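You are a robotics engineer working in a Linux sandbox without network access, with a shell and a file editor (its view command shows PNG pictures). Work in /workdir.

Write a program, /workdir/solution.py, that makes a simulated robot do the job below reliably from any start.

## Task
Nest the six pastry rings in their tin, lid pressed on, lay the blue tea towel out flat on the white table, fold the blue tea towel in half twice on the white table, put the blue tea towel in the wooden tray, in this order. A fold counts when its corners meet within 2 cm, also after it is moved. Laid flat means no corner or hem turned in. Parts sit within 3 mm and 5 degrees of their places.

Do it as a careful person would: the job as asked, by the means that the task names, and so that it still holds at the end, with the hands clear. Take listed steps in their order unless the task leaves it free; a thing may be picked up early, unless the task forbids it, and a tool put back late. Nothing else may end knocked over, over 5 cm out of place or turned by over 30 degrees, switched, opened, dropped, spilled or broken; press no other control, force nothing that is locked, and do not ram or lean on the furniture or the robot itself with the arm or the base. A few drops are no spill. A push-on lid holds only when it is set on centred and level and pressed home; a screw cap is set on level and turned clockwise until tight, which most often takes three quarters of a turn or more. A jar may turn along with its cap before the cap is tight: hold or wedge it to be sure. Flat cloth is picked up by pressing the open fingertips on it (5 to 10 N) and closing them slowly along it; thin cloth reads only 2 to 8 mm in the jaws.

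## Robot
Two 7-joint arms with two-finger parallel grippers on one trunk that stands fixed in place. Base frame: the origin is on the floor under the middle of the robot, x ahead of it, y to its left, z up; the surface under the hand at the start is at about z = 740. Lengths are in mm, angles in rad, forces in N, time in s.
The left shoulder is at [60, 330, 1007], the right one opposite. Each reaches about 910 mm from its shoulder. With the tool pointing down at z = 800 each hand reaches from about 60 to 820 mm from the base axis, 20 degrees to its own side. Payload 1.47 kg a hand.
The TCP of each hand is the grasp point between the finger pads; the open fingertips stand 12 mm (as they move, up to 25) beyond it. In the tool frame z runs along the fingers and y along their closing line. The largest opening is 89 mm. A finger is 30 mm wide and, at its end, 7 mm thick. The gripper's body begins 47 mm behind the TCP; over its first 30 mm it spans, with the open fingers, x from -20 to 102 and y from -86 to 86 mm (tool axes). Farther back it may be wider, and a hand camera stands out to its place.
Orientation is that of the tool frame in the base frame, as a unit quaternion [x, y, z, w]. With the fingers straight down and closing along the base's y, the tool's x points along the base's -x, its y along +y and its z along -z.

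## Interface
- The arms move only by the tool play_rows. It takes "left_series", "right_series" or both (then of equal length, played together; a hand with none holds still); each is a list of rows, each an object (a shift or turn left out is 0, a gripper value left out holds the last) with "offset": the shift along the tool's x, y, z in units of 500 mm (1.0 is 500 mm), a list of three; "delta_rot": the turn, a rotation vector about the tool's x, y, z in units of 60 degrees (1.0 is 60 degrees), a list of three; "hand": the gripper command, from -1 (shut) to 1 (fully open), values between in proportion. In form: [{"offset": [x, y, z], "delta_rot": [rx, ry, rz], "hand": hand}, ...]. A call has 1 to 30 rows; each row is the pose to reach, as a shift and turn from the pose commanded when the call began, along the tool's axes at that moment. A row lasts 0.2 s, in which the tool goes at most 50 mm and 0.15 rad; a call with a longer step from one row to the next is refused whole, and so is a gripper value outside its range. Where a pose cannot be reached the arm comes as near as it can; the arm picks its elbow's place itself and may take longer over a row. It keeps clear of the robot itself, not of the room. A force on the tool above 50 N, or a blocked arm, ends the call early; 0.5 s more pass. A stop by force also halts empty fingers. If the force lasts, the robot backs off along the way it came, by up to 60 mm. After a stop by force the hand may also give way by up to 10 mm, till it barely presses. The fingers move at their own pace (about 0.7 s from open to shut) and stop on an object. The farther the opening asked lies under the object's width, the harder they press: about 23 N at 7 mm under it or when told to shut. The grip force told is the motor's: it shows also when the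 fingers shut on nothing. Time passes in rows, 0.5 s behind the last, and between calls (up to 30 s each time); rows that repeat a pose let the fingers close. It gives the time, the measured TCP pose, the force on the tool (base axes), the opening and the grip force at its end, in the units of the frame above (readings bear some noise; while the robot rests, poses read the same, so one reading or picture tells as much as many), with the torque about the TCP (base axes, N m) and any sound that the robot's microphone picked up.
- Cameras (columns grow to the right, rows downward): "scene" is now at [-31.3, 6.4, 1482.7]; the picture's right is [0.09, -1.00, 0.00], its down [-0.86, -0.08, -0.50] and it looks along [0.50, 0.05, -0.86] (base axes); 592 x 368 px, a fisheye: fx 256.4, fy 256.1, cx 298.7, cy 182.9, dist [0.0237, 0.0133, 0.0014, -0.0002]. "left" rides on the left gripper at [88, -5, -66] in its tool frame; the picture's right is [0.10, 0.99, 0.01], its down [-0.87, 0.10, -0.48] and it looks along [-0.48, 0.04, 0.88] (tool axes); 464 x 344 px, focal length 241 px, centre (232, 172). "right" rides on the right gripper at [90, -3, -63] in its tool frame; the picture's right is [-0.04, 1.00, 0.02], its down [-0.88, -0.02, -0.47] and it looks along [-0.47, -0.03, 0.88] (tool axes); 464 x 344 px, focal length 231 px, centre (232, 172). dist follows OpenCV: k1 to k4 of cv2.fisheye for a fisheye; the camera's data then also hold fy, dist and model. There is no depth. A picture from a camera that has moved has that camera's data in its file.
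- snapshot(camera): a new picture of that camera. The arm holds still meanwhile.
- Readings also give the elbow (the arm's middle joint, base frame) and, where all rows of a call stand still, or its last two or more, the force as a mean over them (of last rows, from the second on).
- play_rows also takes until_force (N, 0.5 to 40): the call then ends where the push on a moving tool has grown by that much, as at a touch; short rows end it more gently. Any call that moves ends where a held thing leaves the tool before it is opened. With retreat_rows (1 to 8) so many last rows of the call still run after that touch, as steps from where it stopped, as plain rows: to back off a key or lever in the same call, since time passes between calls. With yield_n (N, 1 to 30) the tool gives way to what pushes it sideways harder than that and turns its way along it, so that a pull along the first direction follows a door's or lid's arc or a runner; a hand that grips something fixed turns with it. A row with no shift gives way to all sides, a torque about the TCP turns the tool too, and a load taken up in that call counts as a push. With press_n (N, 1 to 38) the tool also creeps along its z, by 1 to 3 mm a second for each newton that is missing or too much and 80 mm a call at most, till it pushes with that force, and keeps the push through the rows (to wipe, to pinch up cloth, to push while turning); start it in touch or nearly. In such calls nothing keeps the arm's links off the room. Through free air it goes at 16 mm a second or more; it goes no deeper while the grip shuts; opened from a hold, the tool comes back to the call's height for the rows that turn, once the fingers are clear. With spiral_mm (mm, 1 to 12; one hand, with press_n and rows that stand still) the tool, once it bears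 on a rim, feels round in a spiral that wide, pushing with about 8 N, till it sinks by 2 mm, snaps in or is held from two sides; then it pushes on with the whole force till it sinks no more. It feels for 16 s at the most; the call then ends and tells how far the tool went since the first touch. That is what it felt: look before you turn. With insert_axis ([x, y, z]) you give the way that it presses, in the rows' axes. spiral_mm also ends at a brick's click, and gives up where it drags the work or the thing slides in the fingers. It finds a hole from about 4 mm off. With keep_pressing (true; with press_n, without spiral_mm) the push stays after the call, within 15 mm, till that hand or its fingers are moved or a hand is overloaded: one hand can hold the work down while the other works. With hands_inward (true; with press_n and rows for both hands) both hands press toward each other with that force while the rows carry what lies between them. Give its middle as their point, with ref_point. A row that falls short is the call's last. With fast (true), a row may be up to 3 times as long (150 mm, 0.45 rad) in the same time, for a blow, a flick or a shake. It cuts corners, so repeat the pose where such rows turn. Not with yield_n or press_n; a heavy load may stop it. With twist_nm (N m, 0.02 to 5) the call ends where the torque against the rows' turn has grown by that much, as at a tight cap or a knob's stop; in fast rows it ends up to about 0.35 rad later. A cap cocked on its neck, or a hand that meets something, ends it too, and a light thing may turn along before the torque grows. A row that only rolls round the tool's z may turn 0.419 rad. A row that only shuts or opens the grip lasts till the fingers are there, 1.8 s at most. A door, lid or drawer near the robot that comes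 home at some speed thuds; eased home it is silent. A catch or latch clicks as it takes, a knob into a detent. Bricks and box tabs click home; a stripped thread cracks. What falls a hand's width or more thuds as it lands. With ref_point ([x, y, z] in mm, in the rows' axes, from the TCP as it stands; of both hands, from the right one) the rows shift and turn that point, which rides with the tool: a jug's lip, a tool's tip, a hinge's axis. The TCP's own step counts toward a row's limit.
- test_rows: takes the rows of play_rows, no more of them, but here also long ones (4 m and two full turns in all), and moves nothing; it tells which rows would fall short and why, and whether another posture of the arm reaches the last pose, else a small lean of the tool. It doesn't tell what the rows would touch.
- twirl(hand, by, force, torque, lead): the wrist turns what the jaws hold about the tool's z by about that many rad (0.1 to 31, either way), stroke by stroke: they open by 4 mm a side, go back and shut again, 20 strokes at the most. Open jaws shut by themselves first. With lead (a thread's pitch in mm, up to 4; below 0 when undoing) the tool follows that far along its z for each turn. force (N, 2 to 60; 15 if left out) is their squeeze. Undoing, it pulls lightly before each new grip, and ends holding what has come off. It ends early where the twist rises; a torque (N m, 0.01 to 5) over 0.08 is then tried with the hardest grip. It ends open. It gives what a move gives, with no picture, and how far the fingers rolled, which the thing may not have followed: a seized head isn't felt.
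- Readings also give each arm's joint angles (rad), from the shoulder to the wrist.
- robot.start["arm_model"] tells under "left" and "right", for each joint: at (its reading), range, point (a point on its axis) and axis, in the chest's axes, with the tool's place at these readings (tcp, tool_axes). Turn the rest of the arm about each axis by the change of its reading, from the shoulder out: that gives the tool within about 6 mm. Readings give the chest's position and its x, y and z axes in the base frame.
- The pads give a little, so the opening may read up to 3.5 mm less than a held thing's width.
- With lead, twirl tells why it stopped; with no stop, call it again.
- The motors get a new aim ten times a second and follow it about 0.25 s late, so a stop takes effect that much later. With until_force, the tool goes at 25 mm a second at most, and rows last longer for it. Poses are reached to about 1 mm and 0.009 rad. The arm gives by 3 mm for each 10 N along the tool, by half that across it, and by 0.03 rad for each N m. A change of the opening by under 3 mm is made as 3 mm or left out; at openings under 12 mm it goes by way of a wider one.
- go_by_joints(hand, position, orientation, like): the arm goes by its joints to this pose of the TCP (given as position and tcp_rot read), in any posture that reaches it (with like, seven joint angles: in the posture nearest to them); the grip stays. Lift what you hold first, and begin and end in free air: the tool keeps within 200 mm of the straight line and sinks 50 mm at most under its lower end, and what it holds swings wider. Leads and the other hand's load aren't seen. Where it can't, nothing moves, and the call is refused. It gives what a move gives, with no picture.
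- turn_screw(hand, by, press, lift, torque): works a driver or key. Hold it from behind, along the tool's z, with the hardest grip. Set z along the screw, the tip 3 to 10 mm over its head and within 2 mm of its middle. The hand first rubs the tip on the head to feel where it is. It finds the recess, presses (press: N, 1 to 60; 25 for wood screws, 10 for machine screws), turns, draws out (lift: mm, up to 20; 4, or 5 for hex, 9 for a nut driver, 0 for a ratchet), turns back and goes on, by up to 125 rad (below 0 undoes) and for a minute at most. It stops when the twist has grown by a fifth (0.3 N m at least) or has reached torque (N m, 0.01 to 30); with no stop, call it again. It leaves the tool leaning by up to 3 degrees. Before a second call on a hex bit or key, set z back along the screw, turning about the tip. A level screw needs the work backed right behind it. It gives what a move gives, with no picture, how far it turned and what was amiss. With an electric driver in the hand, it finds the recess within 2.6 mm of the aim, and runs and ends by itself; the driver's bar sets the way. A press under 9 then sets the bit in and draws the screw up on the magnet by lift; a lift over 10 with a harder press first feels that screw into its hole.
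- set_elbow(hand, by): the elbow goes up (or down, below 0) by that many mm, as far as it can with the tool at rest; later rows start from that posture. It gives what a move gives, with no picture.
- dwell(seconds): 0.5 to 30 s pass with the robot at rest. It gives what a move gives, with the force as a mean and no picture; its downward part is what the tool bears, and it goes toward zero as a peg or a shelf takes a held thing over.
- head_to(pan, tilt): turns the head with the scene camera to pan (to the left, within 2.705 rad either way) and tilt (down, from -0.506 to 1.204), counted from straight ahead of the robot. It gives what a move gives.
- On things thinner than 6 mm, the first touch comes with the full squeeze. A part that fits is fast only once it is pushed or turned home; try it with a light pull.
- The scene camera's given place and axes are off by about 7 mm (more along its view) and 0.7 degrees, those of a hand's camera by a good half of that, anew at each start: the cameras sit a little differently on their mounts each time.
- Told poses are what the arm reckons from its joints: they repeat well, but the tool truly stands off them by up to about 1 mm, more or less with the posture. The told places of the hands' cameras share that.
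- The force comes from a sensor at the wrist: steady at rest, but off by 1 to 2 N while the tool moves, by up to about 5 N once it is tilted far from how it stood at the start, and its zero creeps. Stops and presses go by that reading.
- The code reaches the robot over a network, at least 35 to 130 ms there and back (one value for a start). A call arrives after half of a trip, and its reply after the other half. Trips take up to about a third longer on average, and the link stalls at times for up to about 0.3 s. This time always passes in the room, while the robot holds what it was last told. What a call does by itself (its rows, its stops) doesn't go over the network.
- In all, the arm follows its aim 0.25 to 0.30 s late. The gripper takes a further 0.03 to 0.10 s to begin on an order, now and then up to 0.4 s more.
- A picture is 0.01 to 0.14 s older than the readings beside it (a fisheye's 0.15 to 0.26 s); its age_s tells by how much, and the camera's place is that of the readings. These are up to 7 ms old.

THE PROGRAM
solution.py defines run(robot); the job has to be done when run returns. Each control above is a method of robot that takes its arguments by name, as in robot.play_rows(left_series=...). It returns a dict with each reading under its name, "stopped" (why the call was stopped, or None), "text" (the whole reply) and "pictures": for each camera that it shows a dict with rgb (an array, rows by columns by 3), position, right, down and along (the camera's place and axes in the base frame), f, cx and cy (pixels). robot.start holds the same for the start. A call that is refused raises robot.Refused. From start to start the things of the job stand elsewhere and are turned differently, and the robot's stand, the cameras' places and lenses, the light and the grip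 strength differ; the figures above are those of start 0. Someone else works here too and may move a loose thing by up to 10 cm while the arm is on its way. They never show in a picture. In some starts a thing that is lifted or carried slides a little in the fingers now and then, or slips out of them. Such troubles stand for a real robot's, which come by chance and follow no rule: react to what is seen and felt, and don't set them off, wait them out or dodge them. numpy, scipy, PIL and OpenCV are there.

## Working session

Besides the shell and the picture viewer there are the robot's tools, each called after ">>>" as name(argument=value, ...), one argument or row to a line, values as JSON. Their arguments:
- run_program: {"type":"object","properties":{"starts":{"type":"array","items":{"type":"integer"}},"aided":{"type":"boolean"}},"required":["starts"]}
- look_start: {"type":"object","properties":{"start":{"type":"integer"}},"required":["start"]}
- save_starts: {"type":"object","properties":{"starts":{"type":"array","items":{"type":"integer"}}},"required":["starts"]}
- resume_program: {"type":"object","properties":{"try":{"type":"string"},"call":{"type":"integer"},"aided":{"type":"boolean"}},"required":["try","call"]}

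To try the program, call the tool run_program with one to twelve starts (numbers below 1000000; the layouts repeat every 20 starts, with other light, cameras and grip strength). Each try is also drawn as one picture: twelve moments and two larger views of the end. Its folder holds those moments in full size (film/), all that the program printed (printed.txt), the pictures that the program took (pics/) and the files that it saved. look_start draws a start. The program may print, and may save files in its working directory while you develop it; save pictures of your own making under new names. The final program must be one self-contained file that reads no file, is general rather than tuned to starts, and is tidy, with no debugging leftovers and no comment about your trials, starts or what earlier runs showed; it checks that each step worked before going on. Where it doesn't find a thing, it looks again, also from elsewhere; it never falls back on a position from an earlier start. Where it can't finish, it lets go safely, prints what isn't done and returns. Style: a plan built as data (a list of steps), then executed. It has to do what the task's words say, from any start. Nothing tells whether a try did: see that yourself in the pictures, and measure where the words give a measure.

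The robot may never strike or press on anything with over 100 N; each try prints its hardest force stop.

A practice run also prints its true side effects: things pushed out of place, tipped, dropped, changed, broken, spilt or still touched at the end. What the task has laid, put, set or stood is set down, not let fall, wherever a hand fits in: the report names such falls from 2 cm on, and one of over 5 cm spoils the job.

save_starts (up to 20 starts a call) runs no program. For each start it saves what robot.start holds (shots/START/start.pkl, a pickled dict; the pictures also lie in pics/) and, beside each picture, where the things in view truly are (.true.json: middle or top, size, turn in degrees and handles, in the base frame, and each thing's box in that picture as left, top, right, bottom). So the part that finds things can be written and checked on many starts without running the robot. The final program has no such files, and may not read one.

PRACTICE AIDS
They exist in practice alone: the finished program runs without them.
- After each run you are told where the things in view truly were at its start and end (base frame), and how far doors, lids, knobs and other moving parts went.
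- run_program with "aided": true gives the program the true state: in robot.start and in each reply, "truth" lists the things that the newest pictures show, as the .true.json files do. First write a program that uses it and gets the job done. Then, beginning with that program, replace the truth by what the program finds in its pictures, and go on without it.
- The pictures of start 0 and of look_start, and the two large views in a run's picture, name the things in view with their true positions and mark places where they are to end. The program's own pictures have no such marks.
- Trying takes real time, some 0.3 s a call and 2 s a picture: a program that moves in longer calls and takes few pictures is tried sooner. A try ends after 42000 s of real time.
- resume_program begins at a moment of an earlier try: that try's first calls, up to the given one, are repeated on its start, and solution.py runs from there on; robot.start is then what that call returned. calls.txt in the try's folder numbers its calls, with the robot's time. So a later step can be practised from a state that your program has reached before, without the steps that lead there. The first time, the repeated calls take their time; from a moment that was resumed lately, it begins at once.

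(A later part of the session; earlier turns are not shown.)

View /workdir/view/a.png

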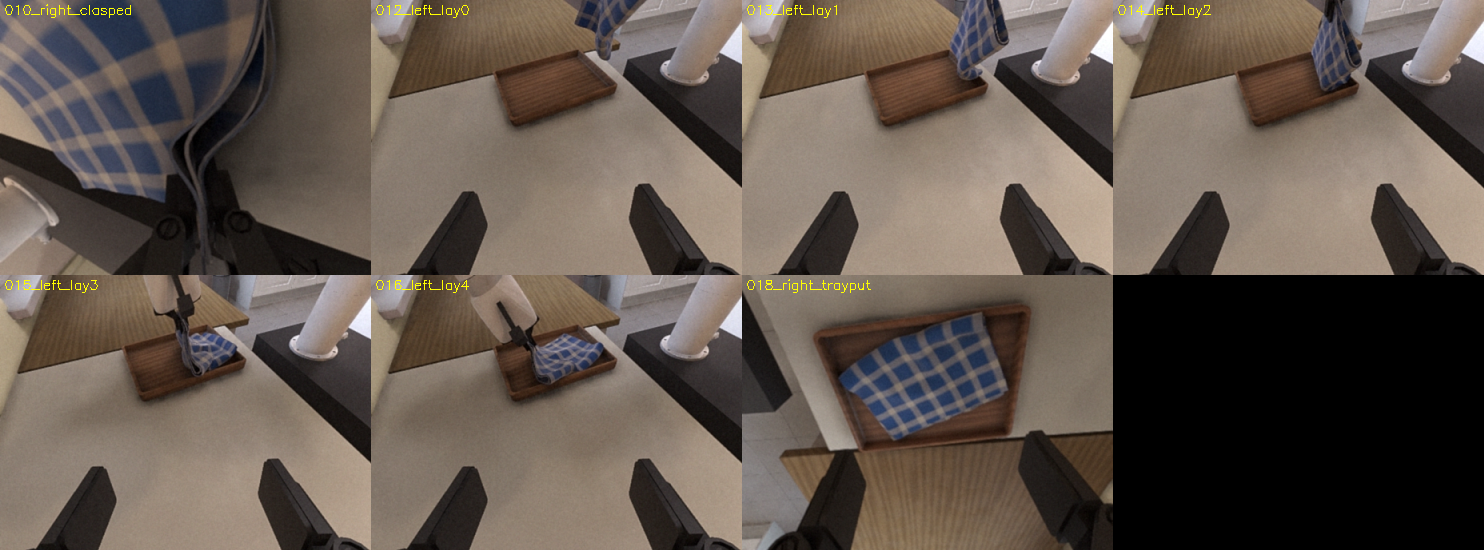

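```bash
cd /workdir && wc -l src/*.py && cat src/72_towel.py
```

```text
   58 src/00_head.py
   80 src/10_geometry.py
   90 src/20_view.py
   67 src/25_mount.py
  167 src/30_circles.py
   64 src/32_scene.py
  161 src/34_cloth.py
   49 src/35_arms.py
  134 src/40_rig.py
  130 src/50_bench.py
  256 src/60_tin.py
  146 src/70_hands.py
  425 src/72_towel.py
   57 src/90_plan.py
 1884 total
class TowelWork:
    """Spreads the towel in the lane between the tin and the tray, folds it and puts it away."""

    def __init__(self, bench):
        self.bench, self.rig, self.hands = bench, bench.rig, Hands(bench)
        self.tried = []  # the tips at which the towel, as it lies, did not come up

    @property
    def lane(self):
        """The frame of the free lane: from the front edge, along its middle."""
        bench = self.bench
        left = bench.table.local(bench.tin.centre)[1] - LID_RADIUS
        right = bench.table.local(bench.tray.place(rectangle(TRAY_SIZE)))[:, 1].max()
        return Frame(bench.table.place((0, max((left + right) / 2, left - TOWEL_WIDTH / 2 - 55))), bench.table.yaw)

    def abreast(self, depth, height, span, turns=(1, 1), lean=0.0, swing=0.0, tilts=(0.0, 0.0), across=0.0):
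        """Both hands side by side over the lane.

        turns: each wrist's outward turn, in right angles. lean: the fingers point ahead by this much.
        swing: the pair is turned about its middle. tilts: each hand's fingers point inward by this much.
        """
        line = Frame(self.lane.place((depth, across)), self.lane.yaw + swing)
        return {hand: self.hands.spot(hand, line.place((0, SIDE[hand] * span / 2)), height,
                                      line.yaw + SIDE[hand] * turned * np.pi / 2, (lean, -SIDE[hand] * inward) @ line.axes)
                for hand, turned, inward in zip(HANDS, turns, tilts)}

    # Looking

    def border(self, views, centre=None, half=380.0, cell=1.5, height=3.0):
        grid = Grid.around(self.lane.place((250, 0)) if centre is None else centre, half, cell)
        return outline(towel_mask(views, grid, self.bench.z + height, self.bench.table), grid)

    def look_down(self, hand, xy, height, yaw):
        """A picture of a place from a hand that stands this high."""
        self.hands.carry({hand: self.hands.spot(hand, xy + (45 - 0.3 * height) * heading(yaw), height, yaw)},
                         step=45, hold=1, opening=OPEN)
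        return self.rig.look(hand)

    def survey(self, depth, height, across=0.0):
        """Pictures from both hands over the lane."""
        self.hands.carry(self.abreast(depth, height, 250, tilts=(0.35, 0.35), across=across), step=45, hold=1, opening=OPEN)
        return [self.rig.look(hand) for hand in HANDS]

    def sheet(self, folds, slack=14.0):
        """The towel's outline in the lane, which has to be that of so many folds, and the pictures that show it."""
        depth, height, length, width = SHAPES[folds]
        views = self.survey(depth, height)
        across = self.lane.local(self.border(views))[:, 1].mean()
        if abs(across) > 50:
            views = self.survey(depth, height, across)
        sheet = fit_sheet(self.border(views), self.lane.yaw)
        for near, far in ((0, 1), (3, 2)):
            side = sheet.corners[near] - sheet.corners[far]
            if folds and self.lane.local(sheet.corners[near])[0] < 5 and np.linalg.norm(side) > length - 2 * OVERHANG:
                sheet.corners[near] = sheet.corners[far] + (length - 2) * unit(side)
        if not sheet.measures(length, width, slack) or self.bench.off_tray(sheet.corners).min() < 0:
            raise Stuck("the towel does not lie " + ("squarely folded" if folds else "flat"))
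        return sheet, views

    # Finding a short edge

    def room(self, xy):
        """How far a place lies from the tin, the tray and the drop in front of the table."""
        bench = self.bench
        return min(distance(xy, bench.tin.centre) - LID_RADIUS, bench.off_tray(xy), bench.table.local(xy)[0] + 15)

    def take_tip(self, hand, tip, turned):
        """Look at a tip from close by and pinch it; if it stays down, reach lower with the outer finger."""
        for rise in (0.0, 3.5):
            view = self.look_down(hand, tip.place, 125, self.hands.across(hand, tip, turned))
            border = self.border([view], tip.place, 130, 1.0)
            outward = border @ -tip.inward - 3 * np.maximum(np.linalg.norm(border - tip.place, axis=1) - 30, 0)
            close = tip_at(border, int(outward.argmax()))
            if distance(close.place, tip.place) > 55 or self.room(close.place) < ELBOW_ROOM - 7:
                raise Stuck("the towel's tip was no longer in its place")
            with suppress(Stuck):
                return self.hands.scoop({hand: close}, turned, 52, rise)
            self.hands.release([hand], 52)
        raise Stuck("the towel's tip did not come up")

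    def take_any_tip(self, middle):
        """Pinch a tip, if possible an open corner of one layer, or else the towel's middle; gives the hand."""
        bench = self.bench
        bench.park("left")
        views = [self.look_down("right", middle + (0, 10), 360, -np.pi / 2)]
        border = self.border(views, middle)

        def strain(tip, hand):
            return max(distance(tip.place, SHOULDER[hand]) - FULL_REACH, 0) - 0.02 * SIDE[hand] * self.lane.local(tip.place)[1]

        def merit(choice):
            tip = choice[0]
            misses = sum(distance(tip.place, place) < 40 for place in self.tried)
            return (1000 * corner_likeness(views, tip, bench.z + 3) - 0.4 * self.lane.local(tip.place)[0]
                    - strain(*choice) - 400 * misses)

        choices = [(tip, min(HANDS, key=partial(strain, tip))) for tip in find_tips(border) if self.room(tip.place) > ELBOW_ROOM]
        if not choices:
            self.hands.gather({"right": (border.mean(axis=0), -np.pi / 2, (0.0, 0.0))}, 60, floor=TRAY_FLOOR + 5)
            return "right"
        for spare in range(min(len(choices), 3))[::-1]:
            tip, hand = max(choices, key=merit)
            self.tried.append(tip.place)
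            bench.park(OTHER[hand])
            self.take_tip(hand, tip, 0)
            if self.rig.opening(hand) < ONE_PLEAT or not spare:
                return hand
            self.rig.shift([hand], z=-12)
            self.hands.release([hand], 52)
            self.rig.shift([hand], z=70)

    def take_lowest_corner(self, hand):
        """Draw the lowest corner of the hanging towel out over the table and pinch it; gives how far it hung."""
        hands, lane, holder, side = self.hands, self.lane, OTHER[hand], SIDE[hand]

        def held(across, height):
            return hands.spot(holder, lane.place((140, side * across)), height, lane.yaw - 0.4 * side)

        aside, yaw = lane.place((140, side * 310)), lane.yaw + side * 1.5 * np.pi
        hands.carry({holder: [hands.spot(holder, hands.tips(holder), 130), held(60, 600)],
                     hand: [hands.spot(hand, lane.place((200, side * 350)), 240),
                            hands.spot(hand, aside, 240, yaw, 0.55 * heading(yaw))]})
        self.tried.clear()
        hands.release([hand], OPEN)
        plane = Grid((-160, 200), (160, 550), 2.0)
        squares = blue_squares(hanging_dye(self.rig.look(hand), hands.tips(holder), lane.axes[0], plane), plane)
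        length = plane.xy[squares, 1].max(initial=280) + 12
        hands.carry({holder: [held(140, length + 40), held(0, length - 40), held(-230, length - 215)]}, step=25)
        view = self.look_down(hand, lane.place((140, side * 90)), 250, yaw)
        tip = farthest_tip(self.border([view], lane.place((140, side * 60)), 250), side * lane.axes[1])
        if side * lane.local(tip.place)[1] < -30 or self.room(tip.place) < ELBOW_ROOM:
            raise Stuck("the towel's lowest corner did not come to lie in the open")
        self.take_tip(hand, tip, 2)
        return length

    def open_tips(self, view):
        """The tips that lie free in front of the hands."""
        return [tip for tip in find_tips(self.border([view]))
                if self.lane.local(tip.place)[0] < 260 and self.room(tip.place) > ELBOW_ROOM]

    def lay_loose_corners(self, length):
        """Spread the hands and trail the towel's loose corners onto the table behind them.

        The hand next to the uppermost corner keeps its hold and is given; the other one lets go.
        """
        hands, lane = self.hands, self.lane

        def ridge(depth, height, span):
            return {hand: hands.spot(hand, lane.place((depth, SIDE[hand] * span / 2 - 15)), height) for hand in HANDS}

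        hands.carry(ridge(90, 350, hands.span()))
        span = hands.stretch(min(length - 15, 480))
        hands.carry(together(ridge(20, 350, span), ridge(100, 270, span), ridge(350, 125, span)), step=25)
        tips = [lane.local(tip.place) for tip in self.open_tips(self.rig.look("scene"))]
        keeper = HANDS[int(min(tips, key=tuple)[1] < -15)] if tips else min(HANDS, key=self.rig.opening)
        self.lay_down(OTHER[keeper])
        return keeper

    def lay_down(self, hand):
        """Lay one hand's part of the towel down at the back, and raise the hand."""
        hands, place = self.hands, self.lane.place((330, 145 * SIDE[hand] - 15))
        hands.carry({hand: hands.spot(hand, place, 40)})
        hands.release([hand], 50)
        hands.carry({hand: hands.spot(hand, place, 180)}, step=45)

    def take_next_corner(self, hand):
        """Pinch the loose corner that shares a short edge with the other hand's; False if it does not show."""
        lane, held = self.lane, self.hands.tips(OTHER[hand])
        view = self.look_down(hand, lane.place((160, -40 * SIDE[hand])), 250, lane.yaw + SIDE[hand] * np.pi)

        def misfit(tip):
            return abs(distance(at(tip.place, self.bench.z), held) - TOWEL_WIDTH + 70) + 50 * abs(tip.angle - np.pi / 2)

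        tips = [tip for tip in self.open_tips(view) if misfit(tip) < 75]
        if tips:
            self.take_tip(hand, min(tips, key=misfit), 1)
        else:
            self.bench.park(hand)
        return bool(tips)

    def take_short_edge(self, middle):
        """Pass the towel from hand to hand till they have the corners of a short edge; gives the hand that had its first."""
        keeper = self.take_any_tip(middle)
        for _ in range(7):
            length = self.take_lowest_corner(OTHER[keeper])
            if length > TOWEL_LENGTH - 20:
                keeper = self.lay_loose_corners(length)
                if not self.take_next_corner(OTHER[keeper]):
                    continue
                if self.rig.opening(keeper) < ONE_PLEAT:
                    return keeper
            keeper = OTHER[keeper]
            self.hands.carry({keeper: self.hands.spot(keeper, self.lane.place((160, 70 * SIDE[keeper])), 110)})
            self.lay_down(OTHER[keeper])
        raise Stuck("no short edge of the towel was found")

    def hang(self, span, limit, turns):
        """Raise the towel by two corners and draw them apart; gives the span at which to carry it."""
        self.hands.carry(self.abreast(HANG_DEPTH, HANG, span, turns))
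        return self.hands.stretch(limit)

    def hanging_width(self):
        top, plane = at(self.lane.place((HANG_DEPTH, 0)), self.bench.z + HANG), Grid((-220, 90), (220, 240), 3.0)
        dye = ndimage.uniform_filter(hanging_dye(self.rig.look("scene"), top, self.lane.axes[1], plane), 5)
        mask = largest_patch(ndimage.grey_closing(dye, 7) > max(0.15, 0.3 * np.percentile(dye, 99)))
        return mask.sum(axis=0).mean() * plane.cell

    def untwist(self, keeper):
        """Turn the hand whose corner was not seen till the towel hangs wide; gives the hands' span and turns."""
        self.hands.carry(self.abreast(HANG_DEPTH, 220, 250, [0.5 if hand == keeper else 1 for hand in HANDS]))
        widths = {}
        for turned in (0.7, 3):
            turns = tuple(turned if hand == keeper else 1.2 for hand in HANDS)
            span = self.hang(235, 265, turns)
            widths[span, turns] = self.hanging_width()
            if widths[span, turns] > TOWEL_WIDTH - 32:
                break
        span, turns = max(widths, key=widths.get)
        self.hands.carry(self.abreast(HANG_DEPTH, HANG, span, turns))
        return span, turns

    def take_corners(self, depth, end):
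        """Pinch both corners of the towel's far (1) or near (-1) end, sliding it clear first; False unless they lie open."""
        for needed in (ELBOW_ROOM, ELBOW_ROOM, ELBOW_ROOM - 5):
            border = self.border(self.survey(depth, 200))
            tips = {hand: farthest_tip(border, (end, SIDE[hand]) @ self.lane.axes) for hand in HANDS}
            left, right = (tips[hand].place for hand in HANDS)
            if abs(distance(left, right) - TOWEL_WIDTH + 12) > 24 or not all(tip.square for tip in tips.values()):
                break
            if min(self.room(left), self.room(right)) > needed:
                self.hands.scoop(tips, 1, 44)
                return True
            start = Frame((left + right) / 2, bearing(left - right) - np.pi / 2)
            aside = np.clip(-self.lane.local(start.origin)[1], -40, 40)
            self.hands.slide(start, Frame(start.place((30, aside)), self.lane.yaw), -40 * end)
        return False

    def open_out(self):
        """Get hold of a short edge and trail the other one flat over the table."""
        self.bench.park(*HANDS)
        border = self.border([self.rig.look("scene")], half=600, cell=3.0)
        nearly_flat = cv2.contourArea(border.astype(np.float32)) > 0.8 * TOWEL_LENGTH * TOWEL_WIDTH
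        if nearly_flat and self.take_corners(120, -1):
            span, turns = self.hang(265, 300, (1, 1)), (1, 1)
        else:
            span, turns = self.untwist(self.take_short_edge(border.mean(axis=0)))
        self.hands.carry(together(*[self.abreast(depth, height, span, turns) for depth, height in
                                    ((490, 475), (240, 360), (-30, 200), (130, 120), (130, 30))]))
        self.hands.release(HANDS, 50)
        self.hands.carry(self.abreast(130, 140, span, turns), step=45)

    # Laying out, folding and putting away

    def lay_flat(self):
        """Take the towel up by its far corners and draw it flat over the table's front edge."""
        hands = self.hands
        if not self.take_corners(220, 1):
            raise Stuck("the towel's far corners do not lie open")
        span = self.hang(265, 300, (1, 1))
        hands.carry(together(*[self.abreast(depth, height, span, (turned, turned), lean) for depth, height, turned, lean in (
            (-45, HANG, 1, 0), (-45, 420, 1, 0), (60, 370, 1, 0), (240, 180, 1, 0), (410, 50, 1.3, 0), (480, 16, 1.5, 0.4))]))
        hands.release(HANDS, 30)
        self.rig.shift(HANDS, z=35, opening=60)

    def draw_back(self):
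        """Draw the flat towel back by its near end, which unrolls the tips that were pinched."""
        start = self.sheet(0, 30)[0].frame
        self.hands.slide(start, Frame(start.place((-24, 0)), start.yaw), 38 - TOWEL_LENGTH / 2)

    def square_up(self):
        """Press the corners flat by pairs, and draw out the shorter diagonal till the towel lies square."""
        for round_ in range(3):
            sheet, _ = self.sheet(0, 16)
            pairs = sorted(({"left": sheet.tip(index + 2), "right": sheet.tip(index)} for index in (0, 1)),
                           key=lambda pair: distance(pair["left"].place, pair["right"].place))
            short, long = (distance(pair["left"].place, pair["right"].place) for pair in pairs)
            if not round_:
                self.hands.press(pairs[1])
            elif long - short < 9:
                return
            self.hands.press(pairs[0], pull=min(0.4 * (long - short), 9))

    def spread(self):
        self.open_out()
        self.lay_flat()
        self.draw_back()
        self.square_up()

    def fold(self):
        """Lift the towel by the middles of its long edges and draw both halves over the front edge together."""
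        hands, lane = self.hands, self.lane
        sheet, views = self.sheet(0)
        left, right = edge_middles(views, sheet.corners, self.bench.z + 3)
        crease = Frame((left + right) / 2, (2 * sheet.frame.yaw + bearing(left - right) - np.pi / 2) / 3)
        span, drop = distance(left, right) - 32, TOWEL_LENGTH / 2
        hands.gather({hand: (crease.place((0, SIDE[hand] * span / 2)), crease.yaw + SIDE[hand] * np.pi / 2, (0.0, 0.0))
                      for hand in HANDS}, 46)
        held, end = partial(self.abreast, span=span - 3), drop + 75
        hands.carry({hand: shifted(self.rig.aim[hand], -2 * SIDE[hand] * crease.axes[1], drop - 20) for hand in HANDS})
        hands.carry(together(held(lane.local(crease.origin)[0], drop + 25), held(-45, drop + 25), held(-45, drop - 50),
                             held(40, drop - 75), held(end - 110, 55, lean=-0.2), held(end - 30, 25, lean=-0.5),
                             held(end, 12, lean=-0.5)), step=25)
        hands.release(HANDS, 26)
        hands.carry(together(held(end + 22, 52, lean=-0.5), held(end, 130)))

    def slide_to_edge(self, folds, across=-10):
        """Slide the folded towel till its loose ends overhang the table; gives its corners."""
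        lane, length = self.lane, SHAPES[folds][2]
        for _ in range(4):
            sheet, _ = self.sheet(folds, 20)
            if np.abs(lane.local(sheet.corners[[0, 3]])[:, 0] + OVERHANG).max() < 9:
                return sheet.corners
            goal = Frame(lane.place((length / 2 - OVERHANG - 3, across)), lane.yaw)
            if folds == 1:
                self.hands.slide(sheet.frame, goal, -35)
            else:
                self.bench.park("left")
                self.hands.slide(sheet.frame, goal, -15, ["right"])
        raise Stuck("the towel did not slide to the table's edge")

    def lying_end(self):
        """The frame of the end that lies on the table below the hands: its origin is the right corner."""
        lane = self.lane
        depth, across = lane.local(self.border([self.rig.look(hand) for hand in HANDS], lane.place((100, 0)), 220, 1.0)).T
        end = (depth < depth.min() + 25) & (np.abs(across) < 70)
        side = (np.abs(depth - depth.min() - 40) < 20) & (across < 0)
        if end.sum() < 20 or not side.any():
            raise Stuck("the towel's end did not come to lie on the table")
        slope, offset = np.polyfit(across[end], depth[end], 1)
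        right = np.median(across[side])
        return Frame(lane.place((offset + slope * right, right)), lane.yaw - slope)

    def fold_again(self):
        """Lift the folded towel by one side, trail the other side onto the table and lay the first back on it."""
        hands, lane = self.hands, self.lane
        _, _, crease, loose = self.slide_to_edge(1)
        edge, width = Frame(loose, bearing(crease - loose)), distance(crease, loose)
        swings = np.linspace(-np.pi / 2, 0, 6)
        hands.carry(together(*[self.abreast(130, 150, 290, (2.5, 1), swing=swing) for swing in swings[[2, 0]]]), step=45)
        hands.carry({"left": hands.spot("left", crease, 100), "right": hands.spot("right", loose, 100)})
        beside = hands.clasp("right", lane.place((-FINGER_WIDTH / 2 - 4, lane.local(loose)[1])), -lane.axes[1], lane.yaw - np.pi)
        hands.scoop({"left": Tip(crease, unit((-1, -1) @ edge.axes), np.pi / 2)}, 1.5, 46, 1.5)
        grips = {"left": np.array([22, width - 31]), "right": np.array([37, edge.local(beside)[0] - 3])}
        held = partial(self.abreast, span=grips["left"][1] - grips["right"][1] - 3, turns=(3, 1), tilts=(0.25, 0))
        hands.carry(together(held(130, 200, swing=swings[0]), *[held(130, 335, swing=swing) for swing in swings]), step=25)
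        hands.carry(together(held(-45, 335), held(-45, 250), held(40, 225), held(325, 125)), step=25)
        end = self.lying_end()

        def over(ahead, height, lean, turns=(2.5, 1)):
            return {hand: hands.spot(hand, end.place(grips[hand] + (ahead + 1, 7)), height, end.yaw + SIDE[hand] * turned * np.pi / 2,
                                     (lean, tilt) @ end.axes) for hand, turned, tilt in zip(HANDS, turns, (-0.25, 0))}

        hands.carry(over(100, 110, 0, (3, 1)), step=15, hold=1)
        end = self.lying_end()
        hands.carry(together(over(60, 85, 0.2), over(20, 50, 0.4)), step=15)
        hands.carry(over(0, 20, 0.5), step=10, hold=1)
        hands.release(HANDS, 30)
        hands.carry(over(-25, 50, 0.5), opening=70)
        hands.carry(over(20, 130, 0))
        hands.press({"right": Tip(end.origin, unit((1, 1) @ end.axes), np.pi / 2)}, floor=4)

    def in_tray(self):
        """The towel's outline in the tray."""
        bench, tray = self.bench, self.bench.tray
        bench.travel({"right": reaching("right", tray.place((0, 70)), bench.z + 230, tray.yaw - np.pi / 2)}, hold=1, opening=OPEN)
        view = self.rig.look("right")
        bench.note_tray(view, tray)
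        return fit_sheet(self.border([view], tray.origin, 260, height=TRAY_FLOOR + 5), tray.yaw)

    def put_away(self):
        """Take the folded towel by its four loose corners, so that they stay together, and trail it into the tray."""
        bench, hands, lane = self.bench, self.hands, self.lane
        bench.find_tray()
        loose = self.slide_to_edge(2, next(across for across in range(-10, 500, 10) if distance(
            lane.place((-20, across - TOWEL_LENGTH / 4 - 100)), SHOULDER["right"]) > LEAST_REACH))[0]
        bench.park("left")
        hands.carry({"right": hands.spot("right", loose, 100, lane.yaw - np.pi)})
        hands.clasp("right", lane.place((-FINGER_WIDTH / 2 - 4, lane.local(loose)[1])), lane.axes[1], lane.yaw - np.pi, 60)
        start = Frame(loose, lane.yaw + np.pi / 2)
        tray = Frame(bench.tray.origin, bench.tray.yaw + np.pi * (distance(bench.tray.origin, SHOULDER["right"]) < 470))
        goal = Frame(tray.place((10 - TOWEL_LENGTH / 4, TOWEL_WIDTH / 4)), tray.yaw)
        grip = np.array([37, -68])
        slant = bearing((TOWEL_LENGTH / 4, -TOWEL_WIDTH / 4) - grip)

        def held(corner, back, height, lean, hanging):
            """A pose over the line from the grip through the towel's middle, along which the towel hangs."""
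            facing = Frame(corner.place(grip) + back * heading(corner.yaw + slant), corner.yaw + hanging * slant)
            return hands.spot("right", facing.origin, TRAY_FLOOR + height, facing.yaw - 1.5 * np.pi, (lean, -hanging * slant) @ facing.axes)

        rise = ((25, 45, 0.4, 0.2), (85, 90, 0.2, 0.6), (170, 160, 0, 1), (205, 200, 0, 1), (205, 280, 0, 1))
        hands.carry({"right": [held(start, *stage) for stage in rise]}, step=20)
        hands.carry({"right": [held(goal, *stage) for stage in rise[::-1]]}, step=20)
        hands.carry({"right": held(goal, 0, 20, 0.5, 0)}, step=10, hold=1)
        hands.release(["right"], 30)
        self.rig.shift(["right"], -25 * goal.axes[0], 30, opening=70)
        hands.carry({"right": held(goal, 20, 110, 0, 0)})
        hands.press({"right": Tip(goal.origin, unit((1, -1) @ goal.axes), np.pi / 2)}, floor=TRAY_FLOOR + 4)

    def check_put_away(self):
        sheet = self.in_tray()
        if not sheet.measures(TOWEL_LENGTH / 2, TOWEL_WIDTH / 2, 16) or self.bench.off_tray(sheet.corners).max() > 0:
            raise Stuck("the towel does not lie folded in the tray")

    def let_go(self):
        """Bring what the hands still hold of the towel down in the lane, and clear them."""
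        hands, rig = self.hands, self.rig

        def bring(depth, height):
            way = self.lane.place((depth, 0)) - np.mean([hands.tips(hand)[:2] for hand in hands.holding], axis=0)
            rig.move({hand: hands.spot(hand, hands.tips(hand)[:2] + way, height) for hand in hands.holding}, step=30)

        with suppress(Stuck):
            self.bench.park(*set(HANDS) - hands.holding)
        if any(hands.tips(hand)[2] > self.bench.z + 60 for hand in hands.holding):
            bring(150, 430)
            for hand in [hand for hand in hands.holding if rig.opening(hand) < EMPTY]:
                hands.release([hand], OPEN)
                self.bench.park(hand)
            if hands.holding:
                bring(380, 65 if len(hands.holding) == 2 else 35)
        if hands.holding:
            hands.release(list(hands.holding), 50)
        self.bench.park(*HANDS)
```

```bash
cd /workdir && cat src/70_hands.py && diff src/70_hands.py src_bak083/70_hands.py; diff src/72_towel.py src_bak083/72_towel.py
```

```text
# ---------------------------------------------------------------- handling the towel

HANG_DEPTH = 180.0
HANG = 485.0  # fingertips this far over the table hold the towel clear of it by a short edge
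ELBOW_ROOM = 27.0  # what the fingers need around a corner
OVERHANG = 24.0
ONE_PLEAT = 3.1  # shut jaws that read more than this hold several layers
EMPTY = 0.7  # shut jaws that read less than this hold no cloth
# By the number of folds: the depth and height from which the towel is looked at, its length along the lane and its width.
SHAPES = ((270, 260, TOWEL_LENGTH, TOWEL_WIDTH), (190, 170, TOWEL_LENGTH / 2, TOWEL_WIDTH),
          (160, 150, TOWEL_WIDTH / 2, TOWEL_LENGTH / 2))


def together(*stations):
    """Each hand's waypoints, from stations that give a pose for each hand."""
    return {hand: [station[hand] for station in stations] for hand in stations[0]}


class Hands:
    """Pinches, carries and lets go of cloth."""

    def __init__(self, bench):
        self.bench, self.rig = bench, bench.rig
        self.holding = set()

    def spot(self, hand, xy, height, yaw=None, lean=(0.0, 0.0)):
        yaw = within_wrist(hand, xy, self.rig.aim[hand][3] if yaw is None else yaw)
        return reaching(hand, xy, self.bench.z + height, yaw, lean)

    def tips(self, hand):
        return self.rig.position(hand) + fingertip(0) * self.rig.axes(hand)[:, 2]

    def across(self, hand, tip, turned=1.0):
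        """The yaw at which the jaws close along a tip's middle line, nearest to so many right angles of outward turn."""
        yaws = yaw_choices(hand, tip.place, bearing(tip.inward) + np.pi / 2)
        return min(yaws, key=lambda yaw: abs(yaw - SIDE[hand] * turned * np.pi / 2))

    def span(self):
        return distance(self.tips("left"), self.tips("right"))

    def resting(self, hand, xy, yaw, lean, opening):
        """The pose in which the lowest corner of the open fingertips is just over the table."""
        tool = self.spot(hand, xy, 0, yaw, lean)
        dip = np.abs(tool_axes(tool)[2, :2]) @ [FINGER_WIDTH / 2, opening / 2]
        return tips_at(xy, self.bench.z + 3.5 + dip, yaw, tool[4:], opening)

    def pinch(self, shapes, opening):
        """Press the open fingertips on the cloth and close them; shapes give each hand's pose by opening."""
        rig = self.rig
        openings = np.r_[[opening] * 4, np.linspace(opening, 0, int(opening / 5.5) + 1)[1:], 0, 0]
        paths = {hand: [shape(width) for width in openings] for hand, shape in shapes.items()}
        self.carry({hand: [shifted(path[0], z=70), path[0]] for hand, path in paths.items()}, step=25, opening=opening)
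        rig.move(paths, opening=openings, press_n=7)
        if any(rig.opening(hand) > 18 for hand in shapes):
            rig.grip(shapes, opening)
            raise Stuck("the fingers closed on something other than the towel")
        self.holding |= set(shapes)
        self.carry({hand: shifted(path[-1], z=22) for hand, path in paths.items()})

    def scoop(self, tips, turned, opening, rise=0.0):
        """Pinch at tips: the inner finger pins the cloth, and the outer one sweeps the tip up to it."""
        def shape(hand, width):
            tip, tilt = tips[hand], min(np.arcsin(min(rise / (width + FINGER_THICKNESS), 1.0)), 0.36)
            middle = tip.place + (opening - 6 - np.cos(tilt) * width / 2) * tip.inward
            tool = self.resting(hand, middle, self.across(hand, tip, turned), tilt * tip.inward, opening)
            return shifted(tool, z=np.sin(tilt) * (width - opening) / 2)

        self.pinch({hand: partial(shape, hand) for hand in tips}, opening)

    def gather(self, grips, opening, floor=0.0):
        """Pinch up a pleat between both fingers; grips give each hand's place, yaw and lean."""
        tools = {hand: shifted(self.resting(hand, *grip, opening), z=floor) for hand, grip in grips.items()}
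        self.pinch({hand: lambda _, tool=tool: tool for hand, tool in tools.items()}, opening)

    def clasp(self, hand, place, inward, yaw, along=0.0):
        """Take all layers by their faces where they overhang the table, raising them with one finger; gives the place."""
        tilt = 0.5

        def jaws(ahead, height, width=OPEN):
            middle = place + (ahead + np.cos(tilt) * width / 2) * inward
            return tips_at(middle, self.bench.z + height + np.sin(tilt) * width / 2, yaw, tilt * inward, width)

        self.carry({hand: jaws(-15, 30)}, step=20, opening=OPEN)
        for place in place + np.arange(0, 9, 2)[:, None] * heading(yaw):
            self.carry({hand: jaws(-15, 8)}, step=20)
            if self.rig.go(hand, jaws(-15, -26), step=5, until_force=5):
                break
        else:
            raise Stuck("the finger did not get past the table's edge")
        self.carry({hand: [jaws(16, -26), jaws(20, -14), jaws(26, -3), jaws(35, 7)]}, step=7)
        place = place - along * heading(yaw)
        self.carry({hand: jaws(35, 7)}, step=7)
        widths = np.linspace(OPEN, 0, 9)[1:]
        self.holding.add(hand)
        self.carry({hand: [jaws(35, 7, width) for width in widths]}, opening=widths)
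        return place

    def carry(self, goals, step=30.0, **options):
        if not self.rig.move(goals, step=step, **options):
            raise Stuck(self.rig.now["stopped"] or "an arm did not get to its place")
        if any(self.rig.opening(hand) < EMPTY for hand in self.holding):
            raise Stuck("the towel is not in the grip")

    def stretch(self, limit):
        """Draw the hands this far apart, or till the cloth between them is just taut; gives their distance."""
        rig = self.rig
        apart = unit((self.tips("left") - self.tips("right"))[:2])
        slack = (rig.force("right") - rig.force("left"))[:2] @ apart
        for _ in range(6):
            way = max(limit - self.span(), 2.0) / 2 * apart
            if rig.move({hand: shifted(rig.aim[hand], SIDE[hand] * way) for hand in HANDS}, step=3, until_force=1.3):
                break
            if (rig.force("right") - rig.force("left"))[:2] @ apart - slack > 1.0:
                self.carry({hand: shifted(rig.aim[hand], -3.5 * SIDE[hand] * apart) for hand in HANDS})
                break
        return self.span()

    def press(self, tips, floor=0.0, pull=0.0):
        """Stroke outward over tips with the shut fingers, press on them and draw them outward by `pull`."""
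        def pads(inset, height=0.0):
            return {hand: shifted(self.resting(hand, tip.place + inset * tip.inward, self.across(hand, tip), (0.0, 0.0), 0),
                                  z=floor + height) for hand, tip in tips.items()}

        self.carry(together(pads(48, 55), pads(48, 20)), step=25, opening=0)
        self.carry(together(pads(48, 6), pads(48, 6), pads(16, 6)), step=10)
        self.rig.move(together(*[pads(16)] * 7, *[pads(16 - pull)] * 3, pads(16 - pull / 2)), step=3, press_n=6)
        self.carry(pads(16 - pull / 2, 60))

    def slide(self, start, goal, ahead, hands=HANDS):
        """Press lightly on the towel, this far ahead of a frame's origin, and slide it to another frame."""
        across, turned, opening = (135, 1, 40) if len(hands) == 2 else (0, 2, 80)

        def pressing(frame, height=2.0):
            return {hand: shifted(self.resting(hand, frame.place((ahead, across * SIDE[hand])),
                                               frame.yaw + SIDE[hand] * turned * np.pi / 2, (0.0, 0.0), opening), z=height)
                    for hand in hands}

        self.carry(together(pressing(start, 60), pressing(start, 5)), opening=opening)
        self.rig.move(together(*[pressing(start)] * 6, pressing(goal), pressing(goal)), step=10, press_n=4.5)
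        self.rig.shift(hands, z=60)

    def release(self, hands, opening):
        self.rig.grip(hands, opening)
        self.holding -= set(hands)


6a7
> SURPLUS = 7.0  # the upper half is laid this much long: it draws back as it is let go
75c76
<     def clasp(self, hand, place, inward, yaw, along=0.0):
---
>     def clasp(self, hand, place, inward, yaw):
91,92d91
<         place = place - along * heading(yaw)
<         self.carry({hand: jaws(35, 7)}, step=7)
350c350
<             return {hand: hands.spot(hand, end.place(grips[hand] + (ahead + 1, 7)), height, end.yaw + SIDE[hand] * turned * np.pi / 2,
---
>             return {hand: hands.spot(hand, end.place(grips[hand] + (ahead - SURPLUS, 4)), height, end.yaw + SIDE[hand] * turned * np.pi / 2,
378c378
<         hands.clasp("right", lane.place((-FINGER_WIDTH / 2 - 4, lane.local(loose)[1])), lane.axes[1], lane.yaw - np.pi, 60)
---
>         hands.clasp("right", lane.place((-FINGER_WIDTH / 2 - 4, lane.local(loose)[1])), lane.axes[1], lane.yaw - np.pi)
381,383c381,382
<         goal = Frame(tray.place((10 - TOWEL_LENGTH / 4, TOWEL_WIDTH / 4)), tray.yaw)
<         grip = np.array([37, -68])
<         slant = bearing((TOWEL_LENGTH / 4, -TOWEL_WIDTH / 4) - grip)
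---
>         goal = Frame(tray.place((14 - TOWEL_LENGTH / 4, 8 + TOWEL_WIDTH / 4)), tray.yaw)
>         slant = 0.76
385,388c384,387
<         def held(corner, back, height, lean, hanging):
<             """A pose over the line from the grip through the towel's middle, along which the towel hangs."""
<             facing = Frame(corner.place(grip) + back * heading(corner.yaw + slant), corner.yaw + hanging * slant)
<             return hands.spot("right", facing.origin, TRAY_FLOOR + height, facing.yaw - 1.5 * np.pi, (lean, -hanging * slant) @ facing.axes)
---
>         def held(corner, floor, back, height, lean, hanging):
>             """A pose over the towel's diagonal; the more it hangs, the more the jaws are turned to hang it straight."""
>             facing = Frame(corner.place((37, -8)) + back * heading(corner.yaw - slant), corner.yaw - hanging * slant)
>             return hands.spot("right", facing.origin, floor + height, facing.yaw - 1.5 * np.pi, (lean, hanging * slant) @ facing.axes)
390,393c389,392
<         rise = ((25, 45, 0.4, 0.2), (85, 90, 0.2, 0.6), (170, 160, 0, 1), (205, 200, 0, 1), (205, 280, 0, 1))
<         hands.carry({"right": [held(start, *stage) for stage in rise]}, step=20)
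<         hands.carry({"right": [held(goal, *stage) for stage in rise[::-1]]}, step=20)
<         hands.carry({"right": held(goal, 0, 20, 0.5, 0)}, step=10, hold=1)
---
>         rise = ((25, 45, 0.4, 0.2), (90, 90, 0.2, 0.6), (200, 180, 0, 1), (250, 235, 0, 1), (250, 320, 0, 1))
>         hands.carry({"right": [held(start, 0, *stage) for stage in rise]}, step=20)
>         hands.carry({"right": [held(goal, TRAY_FLOOR, *stage) for stage in rise[::-1]]}, step=20)
>         hands.carry({"right": held(goal, TRAY_FLOOR, 0, 20, 0.5, 0)}, step=10, hold=1)
396c395
<         hands.carry({"right": held(goal, 20, 110, 0, 0)})
---
>         hands.carry({"right": held(goal, TRAY_FLOOR, 20, 110, 0, 0)})
```

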